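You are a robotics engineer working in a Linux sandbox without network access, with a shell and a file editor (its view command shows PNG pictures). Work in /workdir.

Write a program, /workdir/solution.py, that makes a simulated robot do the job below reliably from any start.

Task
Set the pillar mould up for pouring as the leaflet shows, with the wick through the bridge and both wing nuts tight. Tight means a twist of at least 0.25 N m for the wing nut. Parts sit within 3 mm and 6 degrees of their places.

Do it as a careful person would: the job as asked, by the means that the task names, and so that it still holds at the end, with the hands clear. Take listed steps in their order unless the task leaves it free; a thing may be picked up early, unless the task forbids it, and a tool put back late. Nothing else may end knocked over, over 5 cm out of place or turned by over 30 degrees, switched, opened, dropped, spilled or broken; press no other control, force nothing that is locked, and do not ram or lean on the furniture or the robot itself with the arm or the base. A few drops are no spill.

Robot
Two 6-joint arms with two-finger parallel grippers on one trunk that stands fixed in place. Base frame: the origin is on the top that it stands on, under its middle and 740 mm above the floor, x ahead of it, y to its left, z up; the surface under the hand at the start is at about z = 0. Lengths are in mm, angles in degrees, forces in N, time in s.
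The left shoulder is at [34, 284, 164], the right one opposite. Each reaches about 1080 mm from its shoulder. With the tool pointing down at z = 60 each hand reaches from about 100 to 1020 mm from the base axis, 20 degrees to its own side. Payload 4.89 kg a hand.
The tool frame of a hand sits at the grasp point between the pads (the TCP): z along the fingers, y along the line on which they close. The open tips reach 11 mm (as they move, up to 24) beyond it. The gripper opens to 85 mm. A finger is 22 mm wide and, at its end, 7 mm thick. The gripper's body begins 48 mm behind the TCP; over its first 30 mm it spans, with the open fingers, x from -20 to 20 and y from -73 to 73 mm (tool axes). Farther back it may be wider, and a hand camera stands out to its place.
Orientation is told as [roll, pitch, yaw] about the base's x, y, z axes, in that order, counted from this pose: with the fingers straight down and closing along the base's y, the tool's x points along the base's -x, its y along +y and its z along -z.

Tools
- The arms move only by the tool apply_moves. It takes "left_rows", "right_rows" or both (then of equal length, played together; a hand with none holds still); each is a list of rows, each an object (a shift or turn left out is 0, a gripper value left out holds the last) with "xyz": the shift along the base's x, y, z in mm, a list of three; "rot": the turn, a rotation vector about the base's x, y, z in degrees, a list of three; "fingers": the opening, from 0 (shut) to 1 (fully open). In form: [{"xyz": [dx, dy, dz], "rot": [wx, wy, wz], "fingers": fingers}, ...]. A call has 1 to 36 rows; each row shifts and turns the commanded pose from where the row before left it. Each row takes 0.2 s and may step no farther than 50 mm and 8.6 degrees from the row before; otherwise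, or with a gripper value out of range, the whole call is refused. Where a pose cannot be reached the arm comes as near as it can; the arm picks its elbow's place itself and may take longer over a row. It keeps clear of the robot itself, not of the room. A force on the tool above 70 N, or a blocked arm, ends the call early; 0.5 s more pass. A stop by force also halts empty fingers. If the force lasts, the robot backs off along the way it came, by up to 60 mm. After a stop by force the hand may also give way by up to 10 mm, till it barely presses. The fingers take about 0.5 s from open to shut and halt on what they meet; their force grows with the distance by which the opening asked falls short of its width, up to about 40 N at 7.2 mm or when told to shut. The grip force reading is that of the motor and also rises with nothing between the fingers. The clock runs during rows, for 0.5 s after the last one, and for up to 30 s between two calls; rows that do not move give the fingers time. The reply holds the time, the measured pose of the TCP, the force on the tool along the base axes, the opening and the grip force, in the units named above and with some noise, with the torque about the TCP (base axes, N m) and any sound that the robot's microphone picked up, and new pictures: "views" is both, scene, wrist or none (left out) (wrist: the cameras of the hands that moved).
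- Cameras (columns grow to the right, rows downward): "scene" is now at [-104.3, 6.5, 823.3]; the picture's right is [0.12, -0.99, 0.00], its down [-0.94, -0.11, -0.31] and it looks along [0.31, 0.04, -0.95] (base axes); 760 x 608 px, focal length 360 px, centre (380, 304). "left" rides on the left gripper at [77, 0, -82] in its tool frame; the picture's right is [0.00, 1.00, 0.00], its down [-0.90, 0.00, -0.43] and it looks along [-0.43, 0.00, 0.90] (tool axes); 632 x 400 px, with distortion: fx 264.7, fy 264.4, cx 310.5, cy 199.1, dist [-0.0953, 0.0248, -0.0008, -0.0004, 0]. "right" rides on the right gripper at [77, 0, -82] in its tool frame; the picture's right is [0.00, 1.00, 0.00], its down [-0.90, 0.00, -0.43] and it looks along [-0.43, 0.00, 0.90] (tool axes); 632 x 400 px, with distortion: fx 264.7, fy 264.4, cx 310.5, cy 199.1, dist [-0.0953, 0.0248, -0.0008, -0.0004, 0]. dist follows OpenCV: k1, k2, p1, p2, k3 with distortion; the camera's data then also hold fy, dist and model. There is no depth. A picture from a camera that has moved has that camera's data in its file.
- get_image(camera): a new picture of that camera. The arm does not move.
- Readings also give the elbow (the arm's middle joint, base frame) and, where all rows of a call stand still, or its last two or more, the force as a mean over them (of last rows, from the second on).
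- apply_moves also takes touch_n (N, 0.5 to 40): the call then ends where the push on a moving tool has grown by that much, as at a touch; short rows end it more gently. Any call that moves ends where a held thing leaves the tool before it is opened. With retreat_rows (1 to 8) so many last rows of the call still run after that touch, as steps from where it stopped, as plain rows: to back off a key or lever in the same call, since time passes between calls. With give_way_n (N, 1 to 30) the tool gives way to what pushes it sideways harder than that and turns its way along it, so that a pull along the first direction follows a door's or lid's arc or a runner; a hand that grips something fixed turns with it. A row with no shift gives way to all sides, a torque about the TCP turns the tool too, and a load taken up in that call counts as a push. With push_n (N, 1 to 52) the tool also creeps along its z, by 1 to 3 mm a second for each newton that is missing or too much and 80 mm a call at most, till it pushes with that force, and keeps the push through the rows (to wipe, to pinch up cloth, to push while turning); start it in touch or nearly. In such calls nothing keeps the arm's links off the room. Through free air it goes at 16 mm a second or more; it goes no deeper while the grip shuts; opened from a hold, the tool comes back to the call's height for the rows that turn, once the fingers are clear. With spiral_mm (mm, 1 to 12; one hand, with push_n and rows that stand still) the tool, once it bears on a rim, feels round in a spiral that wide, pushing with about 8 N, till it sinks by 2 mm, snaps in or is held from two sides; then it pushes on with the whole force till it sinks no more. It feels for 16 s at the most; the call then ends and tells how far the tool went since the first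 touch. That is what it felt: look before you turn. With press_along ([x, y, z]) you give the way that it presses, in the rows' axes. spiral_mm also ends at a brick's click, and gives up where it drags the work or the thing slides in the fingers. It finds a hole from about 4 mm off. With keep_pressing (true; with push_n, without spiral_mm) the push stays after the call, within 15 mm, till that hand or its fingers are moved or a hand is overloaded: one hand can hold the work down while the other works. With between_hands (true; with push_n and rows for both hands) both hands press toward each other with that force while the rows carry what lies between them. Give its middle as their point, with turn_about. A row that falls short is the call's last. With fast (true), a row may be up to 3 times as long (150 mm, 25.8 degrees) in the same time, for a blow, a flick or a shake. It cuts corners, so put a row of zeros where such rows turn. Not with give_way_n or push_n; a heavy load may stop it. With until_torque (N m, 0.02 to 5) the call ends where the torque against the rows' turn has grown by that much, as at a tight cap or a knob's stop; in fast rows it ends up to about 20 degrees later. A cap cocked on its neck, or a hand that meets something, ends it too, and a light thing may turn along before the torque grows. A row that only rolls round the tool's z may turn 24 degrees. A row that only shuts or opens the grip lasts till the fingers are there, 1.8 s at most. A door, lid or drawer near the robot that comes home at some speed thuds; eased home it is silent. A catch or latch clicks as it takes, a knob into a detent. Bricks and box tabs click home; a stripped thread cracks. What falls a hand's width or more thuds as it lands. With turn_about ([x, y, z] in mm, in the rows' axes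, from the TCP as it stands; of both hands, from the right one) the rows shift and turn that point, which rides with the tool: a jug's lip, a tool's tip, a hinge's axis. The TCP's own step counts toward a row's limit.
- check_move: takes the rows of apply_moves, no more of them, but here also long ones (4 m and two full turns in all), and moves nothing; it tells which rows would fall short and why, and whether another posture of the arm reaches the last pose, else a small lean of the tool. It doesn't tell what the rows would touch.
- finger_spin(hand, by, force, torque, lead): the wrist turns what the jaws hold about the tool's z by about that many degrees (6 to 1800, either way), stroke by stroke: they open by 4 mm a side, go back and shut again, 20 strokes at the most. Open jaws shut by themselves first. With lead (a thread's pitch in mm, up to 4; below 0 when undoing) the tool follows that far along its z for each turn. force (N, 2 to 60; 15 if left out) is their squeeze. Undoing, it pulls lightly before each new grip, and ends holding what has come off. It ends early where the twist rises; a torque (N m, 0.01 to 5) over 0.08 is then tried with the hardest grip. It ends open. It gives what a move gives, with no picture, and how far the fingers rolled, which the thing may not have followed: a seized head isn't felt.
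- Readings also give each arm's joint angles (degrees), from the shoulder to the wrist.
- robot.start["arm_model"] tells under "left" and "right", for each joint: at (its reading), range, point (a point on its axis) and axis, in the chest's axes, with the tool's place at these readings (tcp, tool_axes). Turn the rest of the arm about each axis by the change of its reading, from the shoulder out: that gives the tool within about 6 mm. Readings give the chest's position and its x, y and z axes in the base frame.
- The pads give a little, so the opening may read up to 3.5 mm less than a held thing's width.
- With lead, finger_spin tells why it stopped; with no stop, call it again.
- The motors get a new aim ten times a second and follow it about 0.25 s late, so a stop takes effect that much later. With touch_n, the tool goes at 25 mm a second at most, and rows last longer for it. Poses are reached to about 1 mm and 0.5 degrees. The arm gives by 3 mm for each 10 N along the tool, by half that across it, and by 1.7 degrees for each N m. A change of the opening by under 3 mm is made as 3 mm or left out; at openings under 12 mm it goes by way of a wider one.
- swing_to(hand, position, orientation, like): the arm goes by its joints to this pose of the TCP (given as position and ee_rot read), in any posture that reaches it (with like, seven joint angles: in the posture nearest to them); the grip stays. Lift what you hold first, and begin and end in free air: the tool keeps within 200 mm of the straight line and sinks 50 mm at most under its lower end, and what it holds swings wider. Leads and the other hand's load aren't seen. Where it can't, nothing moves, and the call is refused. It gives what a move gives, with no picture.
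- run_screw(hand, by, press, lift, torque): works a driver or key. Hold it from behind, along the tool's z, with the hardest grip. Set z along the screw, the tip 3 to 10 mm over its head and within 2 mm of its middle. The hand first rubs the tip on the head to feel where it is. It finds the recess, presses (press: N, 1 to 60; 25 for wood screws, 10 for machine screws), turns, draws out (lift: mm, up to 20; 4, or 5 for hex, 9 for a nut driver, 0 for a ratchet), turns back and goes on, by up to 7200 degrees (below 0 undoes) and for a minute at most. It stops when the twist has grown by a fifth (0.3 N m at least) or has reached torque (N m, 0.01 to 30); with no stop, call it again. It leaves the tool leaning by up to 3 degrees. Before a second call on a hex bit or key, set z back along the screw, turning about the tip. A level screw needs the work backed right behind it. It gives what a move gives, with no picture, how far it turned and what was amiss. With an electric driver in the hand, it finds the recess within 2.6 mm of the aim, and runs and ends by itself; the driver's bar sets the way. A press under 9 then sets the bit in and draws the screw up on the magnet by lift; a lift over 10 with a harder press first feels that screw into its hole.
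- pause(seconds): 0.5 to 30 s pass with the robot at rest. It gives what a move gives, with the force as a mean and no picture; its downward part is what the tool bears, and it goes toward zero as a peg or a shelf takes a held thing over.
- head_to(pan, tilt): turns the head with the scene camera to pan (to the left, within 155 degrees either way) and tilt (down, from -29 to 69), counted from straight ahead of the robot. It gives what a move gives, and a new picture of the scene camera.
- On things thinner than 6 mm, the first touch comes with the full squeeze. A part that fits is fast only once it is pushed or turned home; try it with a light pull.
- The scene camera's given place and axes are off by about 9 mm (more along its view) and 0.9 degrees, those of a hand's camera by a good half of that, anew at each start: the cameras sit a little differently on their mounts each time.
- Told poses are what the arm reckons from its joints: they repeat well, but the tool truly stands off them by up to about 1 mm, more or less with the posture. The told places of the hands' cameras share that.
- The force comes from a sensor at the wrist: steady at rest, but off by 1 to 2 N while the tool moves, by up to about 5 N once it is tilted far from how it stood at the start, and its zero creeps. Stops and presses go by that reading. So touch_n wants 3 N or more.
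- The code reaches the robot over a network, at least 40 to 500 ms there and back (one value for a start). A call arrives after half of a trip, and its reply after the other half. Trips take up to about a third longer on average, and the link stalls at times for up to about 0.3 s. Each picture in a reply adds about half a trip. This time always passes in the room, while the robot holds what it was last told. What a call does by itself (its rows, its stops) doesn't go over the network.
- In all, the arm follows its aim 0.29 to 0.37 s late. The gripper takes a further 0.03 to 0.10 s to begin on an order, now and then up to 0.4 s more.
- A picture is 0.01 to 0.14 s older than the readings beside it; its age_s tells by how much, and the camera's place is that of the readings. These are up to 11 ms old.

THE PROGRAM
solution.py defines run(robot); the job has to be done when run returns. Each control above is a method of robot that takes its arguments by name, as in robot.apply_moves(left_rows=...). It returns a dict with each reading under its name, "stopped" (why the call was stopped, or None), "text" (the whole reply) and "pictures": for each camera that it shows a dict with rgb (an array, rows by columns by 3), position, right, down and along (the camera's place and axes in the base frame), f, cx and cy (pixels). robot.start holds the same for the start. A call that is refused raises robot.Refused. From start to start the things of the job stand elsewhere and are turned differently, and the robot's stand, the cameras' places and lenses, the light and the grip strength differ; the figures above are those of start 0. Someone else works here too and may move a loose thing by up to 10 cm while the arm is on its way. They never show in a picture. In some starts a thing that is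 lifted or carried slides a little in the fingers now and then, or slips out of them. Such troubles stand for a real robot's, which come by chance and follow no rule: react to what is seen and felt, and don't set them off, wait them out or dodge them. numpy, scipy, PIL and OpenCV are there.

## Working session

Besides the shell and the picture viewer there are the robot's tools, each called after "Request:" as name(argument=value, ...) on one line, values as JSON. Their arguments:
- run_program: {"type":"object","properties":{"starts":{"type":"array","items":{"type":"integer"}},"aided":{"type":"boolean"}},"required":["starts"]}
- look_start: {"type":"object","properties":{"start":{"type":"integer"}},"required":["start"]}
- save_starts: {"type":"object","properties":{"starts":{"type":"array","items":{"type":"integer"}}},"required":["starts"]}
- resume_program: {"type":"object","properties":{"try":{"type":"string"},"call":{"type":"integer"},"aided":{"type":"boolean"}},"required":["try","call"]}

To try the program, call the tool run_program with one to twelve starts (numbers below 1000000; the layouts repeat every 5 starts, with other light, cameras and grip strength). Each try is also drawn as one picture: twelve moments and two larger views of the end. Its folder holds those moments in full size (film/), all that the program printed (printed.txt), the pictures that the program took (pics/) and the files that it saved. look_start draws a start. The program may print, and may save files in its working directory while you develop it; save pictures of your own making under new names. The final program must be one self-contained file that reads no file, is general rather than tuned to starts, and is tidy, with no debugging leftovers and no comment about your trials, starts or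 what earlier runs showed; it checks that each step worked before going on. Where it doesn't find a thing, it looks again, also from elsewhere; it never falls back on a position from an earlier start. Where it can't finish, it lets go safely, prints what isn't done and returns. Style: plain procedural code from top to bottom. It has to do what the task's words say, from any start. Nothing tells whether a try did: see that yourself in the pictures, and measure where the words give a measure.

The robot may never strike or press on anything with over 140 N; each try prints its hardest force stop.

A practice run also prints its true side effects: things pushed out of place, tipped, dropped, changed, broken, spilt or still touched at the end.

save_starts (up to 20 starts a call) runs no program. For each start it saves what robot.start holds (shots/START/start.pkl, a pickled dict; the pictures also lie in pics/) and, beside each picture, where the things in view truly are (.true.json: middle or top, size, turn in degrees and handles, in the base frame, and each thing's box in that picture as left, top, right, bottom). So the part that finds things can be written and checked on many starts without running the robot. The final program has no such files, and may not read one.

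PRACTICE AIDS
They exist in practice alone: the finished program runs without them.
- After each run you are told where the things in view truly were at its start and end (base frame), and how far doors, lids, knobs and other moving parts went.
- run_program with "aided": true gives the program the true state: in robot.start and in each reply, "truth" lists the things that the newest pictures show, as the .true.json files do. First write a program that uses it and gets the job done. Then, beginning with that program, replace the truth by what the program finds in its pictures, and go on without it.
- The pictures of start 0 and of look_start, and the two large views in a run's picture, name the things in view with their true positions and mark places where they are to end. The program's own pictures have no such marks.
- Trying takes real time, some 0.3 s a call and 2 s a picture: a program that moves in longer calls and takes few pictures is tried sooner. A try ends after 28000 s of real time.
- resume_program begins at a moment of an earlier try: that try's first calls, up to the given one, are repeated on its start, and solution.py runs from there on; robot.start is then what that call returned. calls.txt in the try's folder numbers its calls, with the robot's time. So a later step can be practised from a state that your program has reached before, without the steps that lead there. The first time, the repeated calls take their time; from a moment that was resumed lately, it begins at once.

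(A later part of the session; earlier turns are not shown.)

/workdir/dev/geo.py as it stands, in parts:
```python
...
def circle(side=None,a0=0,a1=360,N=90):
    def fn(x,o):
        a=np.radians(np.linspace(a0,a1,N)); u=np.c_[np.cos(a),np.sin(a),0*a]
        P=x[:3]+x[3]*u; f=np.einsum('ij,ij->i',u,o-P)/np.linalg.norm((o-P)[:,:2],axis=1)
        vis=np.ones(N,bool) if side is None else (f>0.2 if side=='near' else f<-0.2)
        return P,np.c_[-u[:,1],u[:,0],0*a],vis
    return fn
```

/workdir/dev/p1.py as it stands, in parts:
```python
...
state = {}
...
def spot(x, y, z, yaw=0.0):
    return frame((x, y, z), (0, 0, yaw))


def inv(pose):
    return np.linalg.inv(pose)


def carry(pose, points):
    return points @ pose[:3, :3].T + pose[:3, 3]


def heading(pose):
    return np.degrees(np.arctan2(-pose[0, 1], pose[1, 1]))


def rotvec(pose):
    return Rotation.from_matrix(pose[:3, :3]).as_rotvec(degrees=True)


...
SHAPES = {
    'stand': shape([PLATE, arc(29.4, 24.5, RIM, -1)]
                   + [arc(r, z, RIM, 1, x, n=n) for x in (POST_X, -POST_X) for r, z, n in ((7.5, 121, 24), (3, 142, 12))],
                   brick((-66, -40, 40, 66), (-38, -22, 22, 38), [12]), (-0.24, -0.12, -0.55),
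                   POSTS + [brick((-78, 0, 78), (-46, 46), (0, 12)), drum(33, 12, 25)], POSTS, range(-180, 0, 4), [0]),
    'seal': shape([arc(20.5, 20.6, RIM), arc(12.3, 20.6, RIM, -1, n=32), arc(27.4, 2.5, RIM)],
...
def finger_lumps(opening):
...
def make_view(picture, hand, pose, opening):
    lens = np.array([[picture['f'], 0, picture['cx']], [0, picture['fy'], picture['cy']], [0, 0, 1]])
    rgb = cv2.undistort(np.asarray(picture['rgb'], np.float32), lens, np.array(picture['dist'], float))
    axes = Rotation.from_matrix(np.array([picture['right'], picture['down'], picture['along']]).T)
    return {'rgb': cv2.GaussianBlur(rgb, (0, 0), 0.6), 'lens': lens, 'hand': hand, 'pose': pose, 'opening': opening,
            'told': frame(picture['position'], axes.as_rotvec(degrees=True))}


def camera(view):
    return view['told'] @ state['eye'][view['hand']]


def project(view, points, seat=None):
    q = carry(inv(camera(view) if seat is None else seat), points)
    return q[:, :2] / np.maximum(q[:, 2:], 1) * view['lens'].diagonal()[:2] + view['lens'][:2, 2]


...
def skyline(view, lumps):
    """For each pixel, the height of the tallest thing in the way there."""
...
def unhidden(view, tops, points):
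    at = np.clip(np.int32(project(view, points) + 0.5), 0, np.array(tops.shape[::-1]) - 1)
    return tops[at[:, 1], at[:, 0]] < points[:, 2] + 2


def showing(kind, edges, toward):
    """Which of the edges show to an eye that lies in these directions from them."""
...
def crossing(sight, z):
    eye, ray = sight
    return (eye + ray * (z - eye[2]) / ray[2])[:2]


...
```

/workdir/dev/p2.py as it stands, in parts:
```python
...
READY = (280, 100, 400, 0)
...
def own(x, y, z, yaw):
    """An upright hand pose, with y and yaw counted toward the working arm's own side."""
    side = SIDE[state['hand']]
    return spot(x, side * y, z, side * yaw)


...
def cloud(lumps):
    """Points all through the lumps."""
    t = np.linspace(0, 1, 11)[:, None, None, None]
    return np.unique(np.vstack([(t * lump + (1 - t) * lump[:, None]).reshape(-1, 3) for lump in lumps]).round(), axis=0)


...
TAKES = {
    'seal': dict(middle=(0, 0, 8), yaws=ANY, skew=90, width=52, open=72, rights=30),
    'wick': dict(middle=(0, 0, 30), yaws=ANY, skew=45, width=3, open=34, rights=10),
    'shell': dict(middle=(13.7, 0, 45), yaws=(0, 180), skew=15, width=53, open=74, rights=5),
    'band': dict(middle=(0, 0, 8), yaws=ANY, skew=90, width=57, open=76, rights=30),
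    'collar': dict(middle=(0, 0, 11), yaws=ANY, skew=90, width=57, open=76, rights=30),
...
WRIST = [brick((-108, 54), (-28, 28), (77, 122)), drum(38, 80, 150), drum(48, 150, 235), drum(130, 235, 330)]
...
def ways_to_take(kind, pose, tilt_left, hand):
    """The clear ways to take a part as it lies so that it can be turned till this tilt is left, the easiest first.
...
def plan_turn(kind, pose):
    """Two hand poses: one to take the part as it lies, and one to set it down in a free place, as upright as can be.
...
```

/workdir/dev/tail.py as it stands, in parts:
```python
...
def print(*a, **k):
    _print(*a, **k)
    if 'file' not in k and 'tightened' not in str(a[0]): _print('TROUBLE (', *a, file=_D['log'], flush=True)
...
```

```bash
cd /workdir; for s in 15 21 22 3; do echo "## $s"; grep -E "INJECT|CHANGES|ANY|TURN|TROUBLE|grip|sink|stopped" runs/037_start$s/log.txt | cut -c1-200 | head -$([ $s = 22 ] && echo 60 || echo 24); done
```

```text
## 15
   grip 3 ok [111.2 286.4  46. ] yaw 150 F [ 0.2 -0.5  3.1] Tz 0.01 w 40.8 
INJECT seal [ 56.8 134.8  75.8] up 69 lean -50
TROUBLE ( seal: injected drop
   CHANGES [(1483, [63.0, 129.0])] [([60.0, 129.0, 11.0], 0)]
   CHANGES [(712, [62.0, 119.0])] [([60.0, 129.0, 11.0], 0)]
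   ANY seal at [ 63.2 128.6] q 0.93 [ 59.1 128.   -6.4] tilt 175 xz 0.06 [([60.0, 129.0, 11.0], 0)]
TROUBLE ( seal: it lies tilted by 175 degrees; standing it up
TROUBLE ( seal: there is no clear way to stand it up
   CHANGES [(1462, [63.0, 129.0])] [([60.0, 129.0, 11.0], 0)]
   CHANGES [(719, [62.0, 119.0])] [([60.0, 129.0, 11.0], 0)]
   ANY seal at [ 62.9 128.7] q 0.93 [ 59.2 128.   -7.7] tilt 175 xz 0.04 [([60.0, 129.0, 11.0], 0)]
TROUBLE ( seal: it lies tilted by 175 degrees; standing it up
TROUBLE ( seal: there is no clear way to stand it up
   CHANGES [(1467, [63.0, 128.0])] [([60.0, 129.0, 11.0], 0)]
   CHANGES [(719, [62.0, 119.0])] [([60.0, 129.0, 11.0], 0)]
   ANY seal at [ 63.1 128.4] q 0.93 [ 59.3 127.9  -7.4] tilt 174 xz -0.07 [([60.0, 129.0, 11.0], 0)]
TROUBLE ( seal: it lies tilted by 174 degrees; standing it up
TROUBLE ( seal: there is no clear way to stand it up
   CHANGES [(1499, [63.0, 128.0])] [([60.0, 129.0, 11.0], 0)]
   CHANGES [(717, [62.0, 119.0])] [([60.0, 129.0, 11.0], 0)]
   ANY seal at [ 63.1 128.3] q 0.95 [ 59.3 128.1  -6.5] tilt 175 xz -0.04 [([60.0, 129.0, 11.0], 0)]
TROUBLE ( seal: it lies tilted by 175 degrees; standing it up
TROUBLE ( seal: there is no clear way to stand it up
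   CHANGES [(1458, [63.0, 129.0])] [([60.0, 129.0, 11.0], 0)]
## 21
   grip 3 ok [174.6 294.   45.5] yaw 90 F [ 1.1 -0.2  2.8] Tz -0.01 w 41.2 
INJECT seal [ 69.5 206.4  74.9] up 61 lean 50
TROUBLE ( seal: injected drop
   CHANGES [(1549, [136.0, 182.0])] [([137.0, 182.0, 23.0], 177)]
   CHANGES [(765, [136.0, 190.0])] [([137.0, 182.0, 23.0], 177)]
   ANY seal at [135.8 182.2] q 0.94 [136.5 182.2  22.2] tilt 174 xz 0.09 [([137.0, 182.0, 23.0], 177)]
TROUBLE ( seal: it lies tilted by 174 degrees; standing it up
TROUBLE ( seal: there is no clear way to stand it up
   CHANGES [(1542, [136.0, 182.0])] [([137.0, 182.0, 23.0], 177)]
   CHANGES [(766, [136.0, 189.0])] [([137.0, 182.0, 23.0], 177)]
   ANY seal at [135.9 182.3] q 0.93 [136.6 182.1  22. ] tilt 175 xz -0.08 [([137.0, 182.0, 23.0], 177)]
TROUBLE ( seal: it lies tilted by 175 degrees; standing it up
   TURN ([136.0, 181.0, 37.0], 67, -5) ([174.0, 295.0, 39.0], -83, -5)
   sink 22 ok [136.4 181.3  31.4] yaw 67 F [ 0.5 -0.6  4.1] Tz 0.03 w 72.0 
   grip 3 ok [136.7 180.7  37.6] yaw 68 F [ 0.6 -0.7  3.3] Tz 0.01 w 47.6 
   sink 34 stopped in row 23 (right hand): the force on the tool changed by as mu [174.8 294.7  37.5] yaw -83 F [ 1.3 -0.5  0.7] Tz -0.02 w 47.1 
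   grip 3 ok [174.8 294.7  37.5] yaw -83 F [ 1.  -0.5  0.3] Tz 0.01 w 72.0 
   CHANGES [(502, [178.0, 297.0])] [([176.0, 293.0, 23.0], 180)]
   CHANGES [(246, [175.0, 300.0])] [([176.0, 293.0, 23.0], 180)]
   ANY seal at [177.8 296.6] q 0.98 [175.  293.   21.5] tilt 178 xz -0.01 [([176.0, 293.0, 23.0], 180)]
TROUBLE ( seal: it lies tilted by 178 degrees; standing it up
   TURN ([176.0, 293.0, 36.0], -22, 5) ([174.0, 293.0, 37.0], -142, 5)
   sink 22 ok [175.9 292.3  29.2] yaw -22 F [ 0.5 -0.2 -0.2] Tz 0.02 w 72.0 
   grip 3 ok [175.8 291.9  36.6] yaw -22 F [ 0.3 -0.2  3.2] Tz 0.01 w 48.1 
## 22
   grip 3 ok [ 89.4 266.3  45.9] yaw 60 F [-0.4 -0.7  3. ] Tz -0.01 w 40.7 
INJECT seal [ 69.6 269.4  75.8] up 41 lean -50
TROUBLE ( seal: injected drop
   CHANGES [(750, [68.0, 267.0])] [([69.0, 270.0, 23.0], 0)]
   CHANGES [(352, [63.0, 268.0])] [([69.0, 270.0, 23.0], 0)]
   ANY seal at [ 67.9 267.2] q 0.88 [ 69.  268.8   5.9] tilt 178 xz 0.02 [([69.0, 270.0, 23.0], 0)]
TROUBLE ( seal: it lies tilted by 178 degrees; standing it up
   TURN ([70.0, 268.0, 27.0], 120, -5) ([90.0, 266.0, 44.0], 150, -5)
   sink 22 stopped in row 17 (right hand): the force on the tool changed by as mu [ 69.9 268.2  28.2] yaw 120 F [-0.5 -0.8  1.5] Tz 0.00 w 72.6 
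   grip 3 ok [ 70.2 268.9  38.7] yaw 120 F [ 0.9 -0.9  8.5] Tz 0.00 w 37.6 
   sink 35 stopped in row 29 (right hand): the force on the tool changed by as mu [ 91.  266.2  39. ] yaw 150 F [-0.6 -0.2  0.6] Tz 0.00 w 37.6 
   grip 3 ok [ 91.  266.2  38.9] yaw 150 F [-0.7 -0.3  0.5] Tz -0.01 w 72.6 
   CHANGES [] [([89.0, 267.0, 23.0], 0)]
   CHANGES [] [([89.0, 267.0, 23.0], 0)]
   grip 3 ok [ 89.3 267.1  44.8] yaw 60 F [-0.5 -0.2  1. ] Tz -0.01 w 40.7 
   sink 22 stopped in row 20 (right hand): the force on the tool changed by as mu [148.1  25.3  46.9] yaw 48 F [-0.3  0.   1. ] Tz -0.03 w 40.7 
   grip 3 ok [148.1  25.3  46.9] yaw 48 F [-0.6 -0.1  0.4] Tz -0.02 w 54.0 
   grip 3 ok [102.2 183.7 118.8] yaw 90 F [-0.5 -0.2  0.6] Tz 0.00 w 2.7 
INJECT wick [101.8 183.1 149.3] up 10 lean -35
TROUBLE ( wick: injected drop
   CHANGES [(280, [133.0, 208.0])] [([140.0, 215.0, 18.0], 95)]
   CHANGES [(120, [136.0, 209.0])] [([140.0, 215.0, 18.0], 95)]
   ANY wick at [132.8 208.3] q 0.78 [141.3 215.3  18.6] tilt 96 xz -0.99 [([140.0, 215.0, 18.0], 95)]
TROUBLE ( wick: it lies tilted by 96 degrees; standing it up
   TURN ([124.0, 201.0, 38.0], 39, 5) ([83.0, 169.0, 39.0], 39, -1)
   sink 18 ok [124.5 201.9  35.8] yaw 39 F [-0.7 -0.5  2.9] Tz 0.01 w 33.8 
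   grip 3 ok [124.2 201.8  37.4] yaw 39 F [-0.7  0.2  1.1] Tz -0.02 w 2.7 
   sink 35 stopped in row 23 (right hand): the force on the tool changed by as mu [ 82.7 168.4  38.8] yaw 39 F [-0.3  0.1  1. ] Tz 0.01 w 2.7 
   grip 3 ok [ 82.7 168.4  38.7] yaw 39 F [-0.5  0.   0.6] Tz -0.01 w 33.8 
   CHANGES [(420, [69.0, 191.0]), (33, [300.0, 438.0])] [([84.0, 203.0, 13.0], 90)]
   CHANGES [(193, [72.0, 183.0])] [([84.0, 203.0, 13.0], 90)]
   ANY wick at [ 69.2 191.1] q 0.59 [ 45.8 233.   -1.7] tilt 92 xz -0.71 [([84.0, 203.0, 13.0], 90)]
TROUBLE ( wick: it lies tilted by 92 degrees; standing it up
   TURN ([53.0, 207.0, 27.0], 144, -15) ([127.0, 177.0, 49.0], -156, -15)
   sink 18 stopped in row 9 (right hand): the force on the tool changed by as muc [ 53.  207.7  37.2] yaw 144 F [-0.9  0.1  0.9] Tz -0.04 w 33.8 
   grip 3 ok [ 53.  207.7  38.9] yaw 144 F [-0.9  0.  -0.1] Tz -0.02 w 0.0 
   grip 3 ok [ 53.  207.7  38.9] yaw 144 F [-1.  -0.1  0.2] Tz -0.02 w 33.8 
   CHANGES [(428, [69.0, 191.0])] [([84.0, 203.0, 13.0], 90)]
   CHANGES [(186, [71.0, 183.0])] [([84.0, 203.0, 13.0], 90)]
   ANY wick at [ 68.6 190.6] q 0.57 [ 45.4 235.   -0.5] tilt 90 xz -0.83 [([84.0, 203.0, 13.0], 90)]
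TROUBLE ( wick: it lies tilted by 90 degrees; standing it up
   TURN ([52.0, 209.0, 27.0], 144, -15) ([127.0, 177.0, 50.0], -156, -15)
   sink 18 stopped in row 9 (right hand): the force on the tool changed by as muc [ 51.6 209.3  37.1] yaw 144 F [-1.2 -0.5  0.9] Tz -0.04 w 34.6 
   grip 3 ok [ 51.8 209.5  39. ] yaw 144 F [-0.7 -0.2  0.1] Tz -0.01 w 0.0 
   grip 3 ok [ 51.8 209.5  39. ] yaw 144 F [-1.  -0.3  0. ] Tz -0.03 w 33.8 
   CHANGES [(421, [68.0, 190.0])] [([84.0, 203.0, 13.0], 90)]
   CHANGES [(203, [70.0, 183.0])] [([84.0, 203.0, 13.0], 90)]
   ANY wick at [ 68.4 190.1] q 0.57 [ 45.9 233.7  -3. ] tilt 92 xz -0.47 [([84.0, 203.0, 13.0], 90)]
TROUBLE ( wick: it lies tilted by 92 degrees; standing it up
TROUBLE ( wick: there is no clear way to stand it up
   CHANGES [(424, [68.0, 190.0])] [([84.0, 203.0, 13.0], 90)]
   CHANGES [(183, [71.0, 183.0]), (23, [336.0, 296.0])] [([84.0, 203.0, 13.0], 90)]
   ANY wick at [ 68.4 190.4] q 0.54 [ 45.7 233.4  -0.3] tilt 94 xz -0.84 [([84.0, 203.0, 13.0], 90)]
TROUBLE ( wick: it lies tilted by 94 degrees; standing it up
   TURN ([52.0, 207.0, 29.0], 128, -15) ([76.0, 192.0, 48.0], 8, -15)
   sink 18 stopped in row 10 (right hand): the force on the tool changed by as mu [ 52.  207.7  37.1] yaw 128 F [-0.9 -0.5  1.3] Tz -0.03 w 33.8 
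   grip 3 ok [ 51.6 207.8  38.8] yaw 128 F [-0.8  0.   0.4] Tz -0.02 w 0.0 
   grip 3 ok [ 51.6 207.8  38.8] yaw 128 F [-0.7  0.   0.2] Tz -0.02 w 33.8 
   CHANGES [(435, [69.0, 190.0])] [([84.0, 203.0, 13.0], 90)]
   CHANGES [(188, [69.0, 182.0])] [([84.0, 203.0, 13.0], 90)]
## 3
TROUBLE ( seal: it is not where it was seen
   CHANGES [(1145, [198.0, 254.0])] [([198.0, 256.0, 23.0], 0)]
   CHANGES [(628, [199.0, 255.0])] [([198.0, 256.0, 23.0], 0)]
   ANY seal at [197.9 253.7] q 0.84 [198.3 255.8   5.9] tilt 179 xz -0.02 [([198.0, 256.0, 23.0], 0)]
TROUBLE ( seal: it lies tilted by 179 degrees; standing it up
   TURN ([197.0, 256.0, 22.0], -23, -5) ([257.0, 21.0, 27.0], -53, -5)
   sink 22 stopped in row 13 (right hand): the force on the tool changed by as mu [197.4 256.7  27.9] yaw -23 F [ 0.5 -0.5  1.3] Tz -0.01 w 72.4 
   grip 3 ok [197.4 257.1  37.7] yaw -23 F [0.  1.1 8.8] Tz -0.01 w 38.4 
   sink 34 stopped in row 22 (right hand): the force on the tool changed by as mu [257.7  21.4  26.2] yaw -53 F [ 1.   0.1 -0.1] Tz -0.02 w 38.4 
   grip 3 ok [257.6  21.4  26.1] yaw -53 F [ 0.6  0.  -0.3] Tz -0.02 w 72.4 
   CHANGES [] [([258.0, 21.0, 11.0], 0)]
   CHANGES [(955, [254.0, 15.0])] [([258.0, 21.0, 11.0], 0)]
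   ANY seal at [253.9  14.7] q 0.94 [259.4  20.4  -7.4] tilt 174 xz -0.10 [([258.0, 21.0, 11.0], 0)]
TROUBLE ( seal: it lies tilted by 174 degrees; standing it up
TROUBLE ( seal: there is no clear way to stand it up
   CHANGES [] [([258.0, 21.0, 11.0], 0)]
   CHANGES [(961, [254.0, 15.0])] [([258.0, 21.0, 11.0], 0)]
   ANY seal at [253.6  14.9] q 0.95 [259.1  20.5  -6.8] tilt 175 xz 0.01 [([258.0, 21.0, 11.0], 0)]
TROUBLE ( seal: it lies tilted by 175 degrees; standing it up
TROUBLE ( seal: there is no clear way to stand it up
   CHANGES [] [([258.0, 21.0, 11.0], 0)]
   CHANGES [(962, [254.0, 15.0])] [([258.0, 21.0, 11.0], 0)]
   ANY seal at [253.7  15.2] q 0.94 [259.   20.   -7.5] tilt 173 xz -0.05 [([258.0, 21.0, 11.0], 0)]
TROUBLE ( seal: it lies tilted by 173 degrees; standing it up
```

```bash
cd /workdir/dev; cat > h1.py <<'E'
import pickle,glob,time,os,sys,numpy as np
exec(open('/workdir/dev/p1.py').read()+open('/workdir/dev/p2.py').read())
np.set_printoptions(precision=1,suppress=True,linewidth=200)
FULL = {'stand': 'mould stand', 'seal': 'pink mould seal', 'wick': 'long wick', 'shell': 'mould shell', 'band': 'orange clamp', 'collar': 'blue pouring', 'bridge': 'wick bridge', 'nut': 'wing nut'}
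def load(f):
    d=pickle.load(open(glob.glob(f)[0],'rb')); v=make_view(d['pic'],d['h'],d['pose'],d['w']); v['truth']=d['truth']
    state.update({k:x for k,x in d['state'].items() if x is not None}); state['hand']=d['h']; return v
def case(f):
    a=pickle.load(open(f,'rb')); run=os.path.dirname(f)
    a['vs']=[load(f'{run}/%03d_*.pkl'%i) for i in range(a['n']-a['views'],a['n'])]
    ts=[t for v in a['vs'] for t in v['truth'] or [] if FULL[a['kind']] in t['name']]
    a['t']=min(ts,key=lambda t:np.linalg.norm(t['centre'][:2]-crossing(a['sight'],20))) if ts else None
    return a
def reachable(*p): return True
def hand_pose(): return own(*READY)
def show(p): return (p[:3, 3].round().tolist(), round(heading(p)), round(rotvec(spot(0, 0, 0, -heading(p)) @ p)[1]))
def draw(v,kind,M,others=(),size=300,half=70,centre=None):
    s=size/(2*half)
    E=SHAPES[kind]['edges']; P=carry(M,E[:,:3]); uv=project(v,P); seen=showing(kind,E,(inv(M)@camera(v))[:3,3]-E[:,:3])
    vis=unhidden(v,skyline(v,[carry(M,B) for B in SHAPES[kind]['hides']]+list(others)),P)
    c=(uv.min(0)+uv.max(0))/2 if centre is None else project(v,np.array([centre],float))[0]
    A=np.array([[-s,0,(c[0]+half)*s],[0,-s,(c[1]+half)*s]])
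    im=cv2.warpAffine(v['rgb'][:,:,::-1].clip(0,255).astype(np.uint8),A,(size,size),flags=cv2.INTER_CUBIC)
    for q,a,b in zip(uv,seen,vis):
        if a: cv2.circle(im,tuple(((A[:,:2]@q+A[:,2])*16).astype(int)),12,(0,255,0) if b else (0,0,255),-1,cv2.LINE_AA,4)
    return im
def sheet(ims,cols,out='/workdir/tmp/m.png'):
    ims=list(ims)
    while len(ims)%cols: ims.append(ims[0]*0)
    cv2.imwrite(out,np.vstack([np.hstack(ims[i:i+cols]) for i in range(0,len(ims),cols)]))
E
cat > t27.py <<'E'
exec(open('h1.py').read())
ims=[]
for s,i in ((21,0),(21,2),(22,1),(22,2)):
    a=case(sorted(glob.glob(f'/workdir/runs/037_start{s}/any_*.pkl'))[i]); kind=a['kind']; take=TAKES[kind]
    hand = cloud(finger_lumps(take['open']) + finger_lumps(take['width']) + WRIST)
    print(s,i,kind,a['t']['centre'],a['t']['tilt'],a['pose'][:3,2]*10,[len(ways_to_take(kind,a['pose'],t,hand)) for t in (0,take['rights'],90,180)],state['vacant'])
    try: print([show(p) for p in plan_turn(kind,a['pose'])])
    except RuntimeError as e: print(e)
    ims+=[draw(v,'fallen '+kind,a['pose'],a['others'],380,110,a['t']['centre']) for v in a['vs'][:4]]
sheet(ims,4)
E
python t27.py
```

```text
21 0 seal [137.0, 182.0, 23.0] 177 [  0.5   0.8 -10. ] [0, 0, 9, 384] [(np.float64(174.6), np.float64(293.4165990679476), np.int64(12))]
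[([138.0, 192.0, 35.0], 82, 55), ([176.0, 305.0, 50.0], -98, -30)]
21 2 seal [176.0, 293.0, 23.0] 180 [  0.2   0.2 -10. ] [0, 0, 23, 2001] [(np.float64(174.6), np.float64(293.4165990679476), np.int64(12))]
[([176.0, 293.0, 36.0], -22, 5), ([176.0, 294.0, 37.0], 8, 5)]
22 1 wick [140.0, 215.0, 18.0] 95 [ 7.7  6.3 -1. ] [0, 0, 22, 110] [(np.float64(89.48275683833516), np.float64(266.30653432025724), np.int64(12)), (np.float64(89.41054672820803), np.float64(267.17740745216787), np.int64(12)), (np.float64(101.4548081393727), np.float64(183.9304953456983), np.int64(12))]
[([124.0, 201.0, 38.0], 39, 5), ([83.0, 169.0, 39.0], 39, -1)]
22 2 wick [84.0, 203.0, 13.0] 90 [-1.5  9.9 -0.3] [0, 0, 0, 4] [(np.float64(89.48275683833516), np.float64(266.30653432025724), np.int64(12)), (np.float64(89.41054672820803), np.float64(267.17740745216787), np.int64(12)), (np.float64(101.4548081393727), np.float64(183.9304953456983), np.int64(12))]
[([53.0, 207.0, 27.0], 144, -15), ([127.0, 177.0, 49.0], -156, -15)]
```

View /workdir/tmp/m.png

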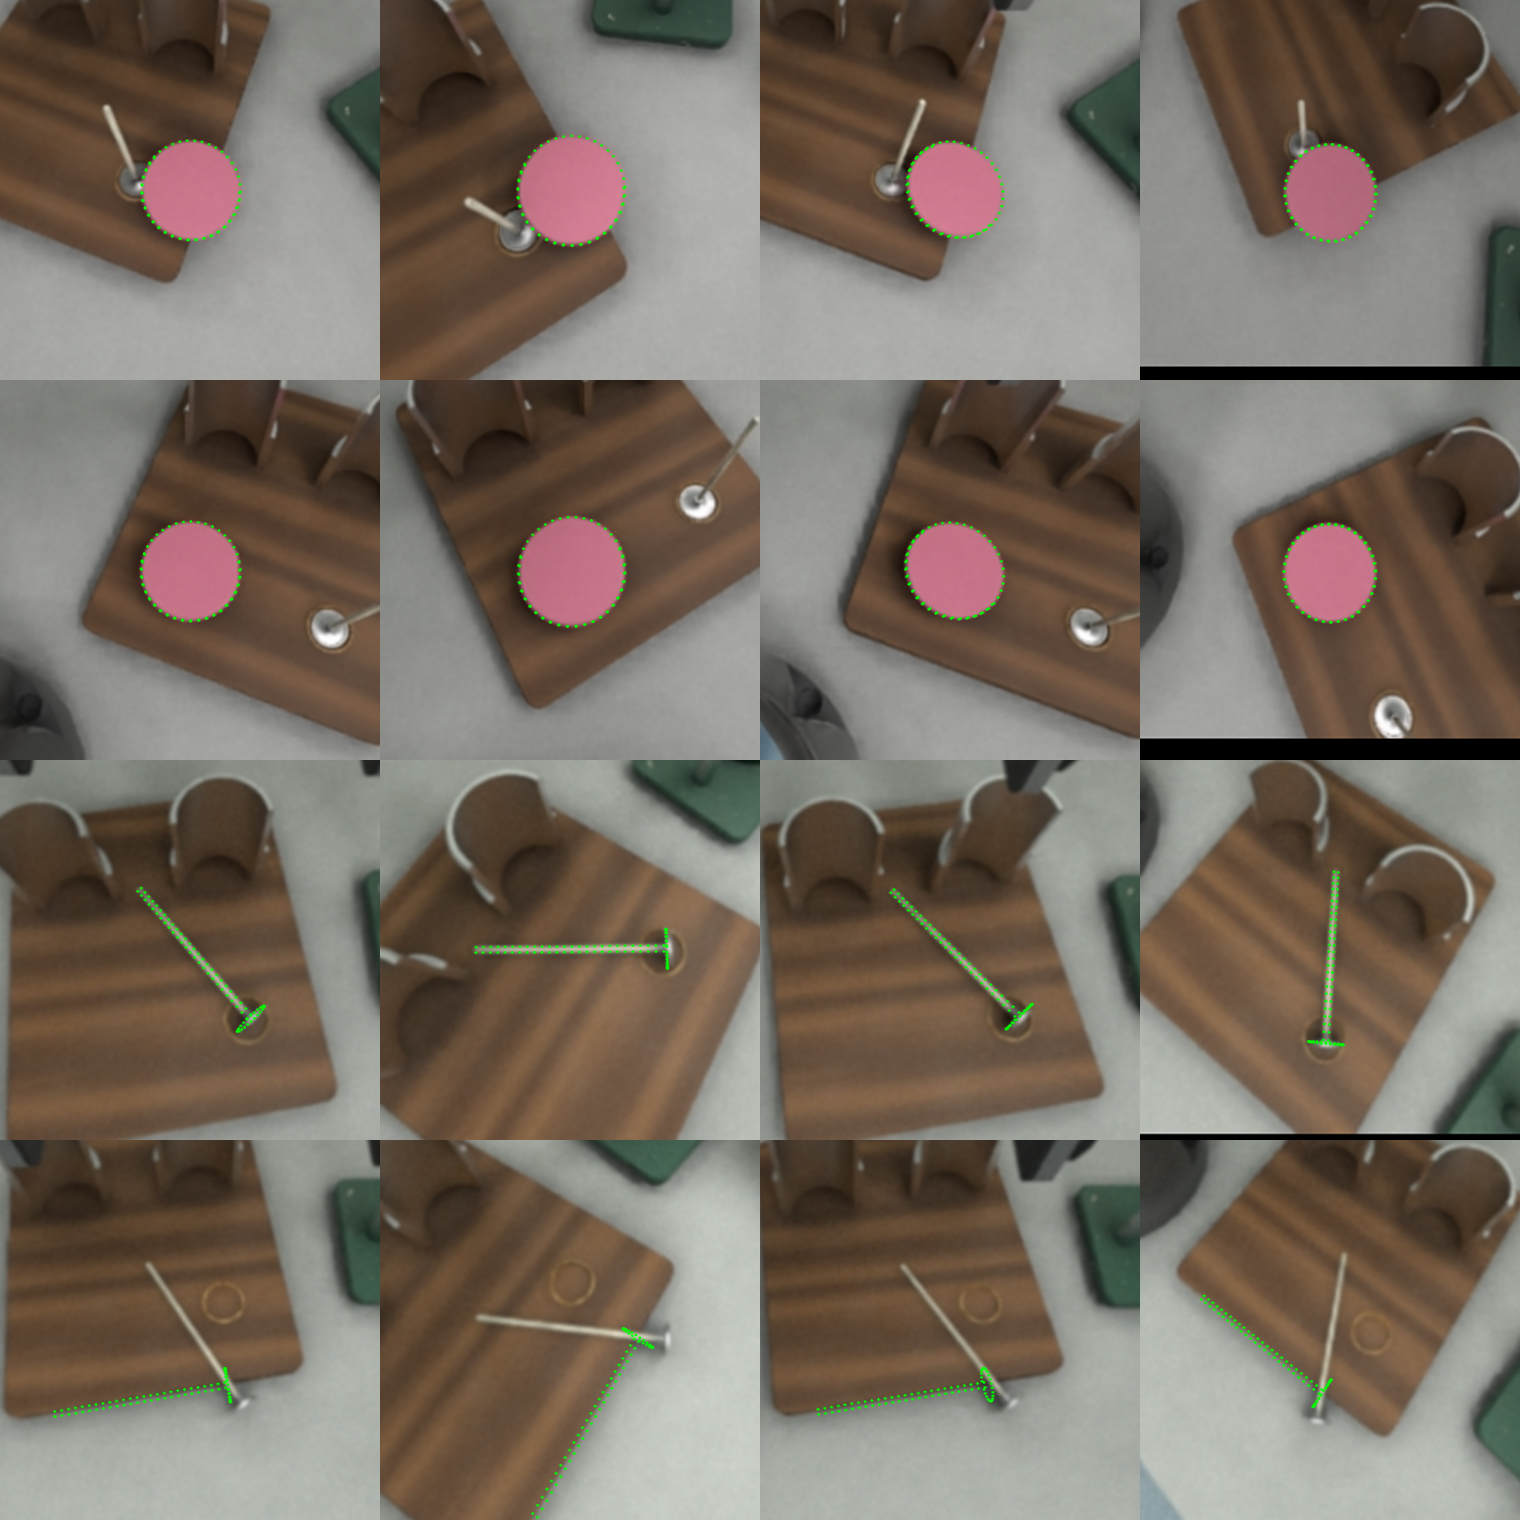

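```bash
cd /workdir; python - <<'E'
import pickle,numpy as np
np.set_printoptions(precision=2,suppress=True,linewidth=200)
d=pickle.load(open('shots/0/start.pkl','rb'))
for h in ('left','right'):
    m=d['arm_model'][h]; print(h,type(m))
    if isinstance(m,dict):
        for k,v in m.items():
            if isinstance(v,list) and isinstance(v[0],dict):
                for j in v: print('  ',j)
            else: print('  ',k,v)
    else:
        for j in m: print('  ',j)
E
```

```text
left <class 'dict'>
   at [10.7, 1.28, 0.0, 94.44, 95.73, 89.97, 10.72]
   range [[-170.0, 170.0], [-95.0, 112.0], [0.0, 0.0], [2.0, 164.0], [-66.0, 273.0], [-170.0, 170.0], [-175.0, 175.0]]
   point [[60.0, 420.0, 0.0], [34.4, 284.4, 0.0], [34.4, 284.4, 0.0], [68.0, 411.4, 424.9], [451.3, 338.9, 385.8], [427.7, 214.1, 385.8], [526.0, 195.5, 285.9]]
   axis [[0.0, 0.0, -1.0], [0.1857, 0.9826, 0.0], [0.0, 0.0, 0.0], [0.1857, 0.9826, 0.0], [-0.1857, -0.9826, 0.0], [0.9826, -0.1857, 0.0002], [-0.0001, 0.0005, 1.0]]
   slides [False, False, False, False, False, False, False]
   tcp [526.0, 195.4, 143.8]
   tool_axes [[-1.0, -0.0003, -0.0001], [-0.0003, 1.0, -0.0005], [0.0001, -0.0005, -1.0]]
right <class 'dict'>
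   at [9.11, 0.47, 0.0, 101.21, 101.66, 90.0, 9.11]
   range [[-170.0, 170.0], [-95.0, 112.0], [0.0, 0.0], [2.0, 164.0], [-66.0, 273.0], [-170.0, 170.0], [-175.0, 175.0]]
   point [[60.0, -420.0, 0.0], [38.1, -283.7, 0.0], [38.1, -283.7, 0.0], [62.3, -412.5, 425.0], [441.4, -351.8, 345.7], [421.3, -226.4, 345.7], [520.0, -210.5, 245.7]]
   axis [[0.0, 0.0, 1.0], [-0.1583, 0.9874, 0.0], [0.0, 0.0, 0.0], [-0.1583, 0.9874, 0.0], [0.1583, -0.9874, 0.0], [-0.9874, -0.1583, 0.0003], [-0.0003, 0.0, -1.0]]
   slides [False, False, False, False, False, False, False]
   tcp [519.9, -210.5, 103.6]
   tool_axes [[-1.0, -0.0001, 0.0003], [-0.0001, 1.0, 0.0], [-0.0003, 0.0, -1.0]]
```

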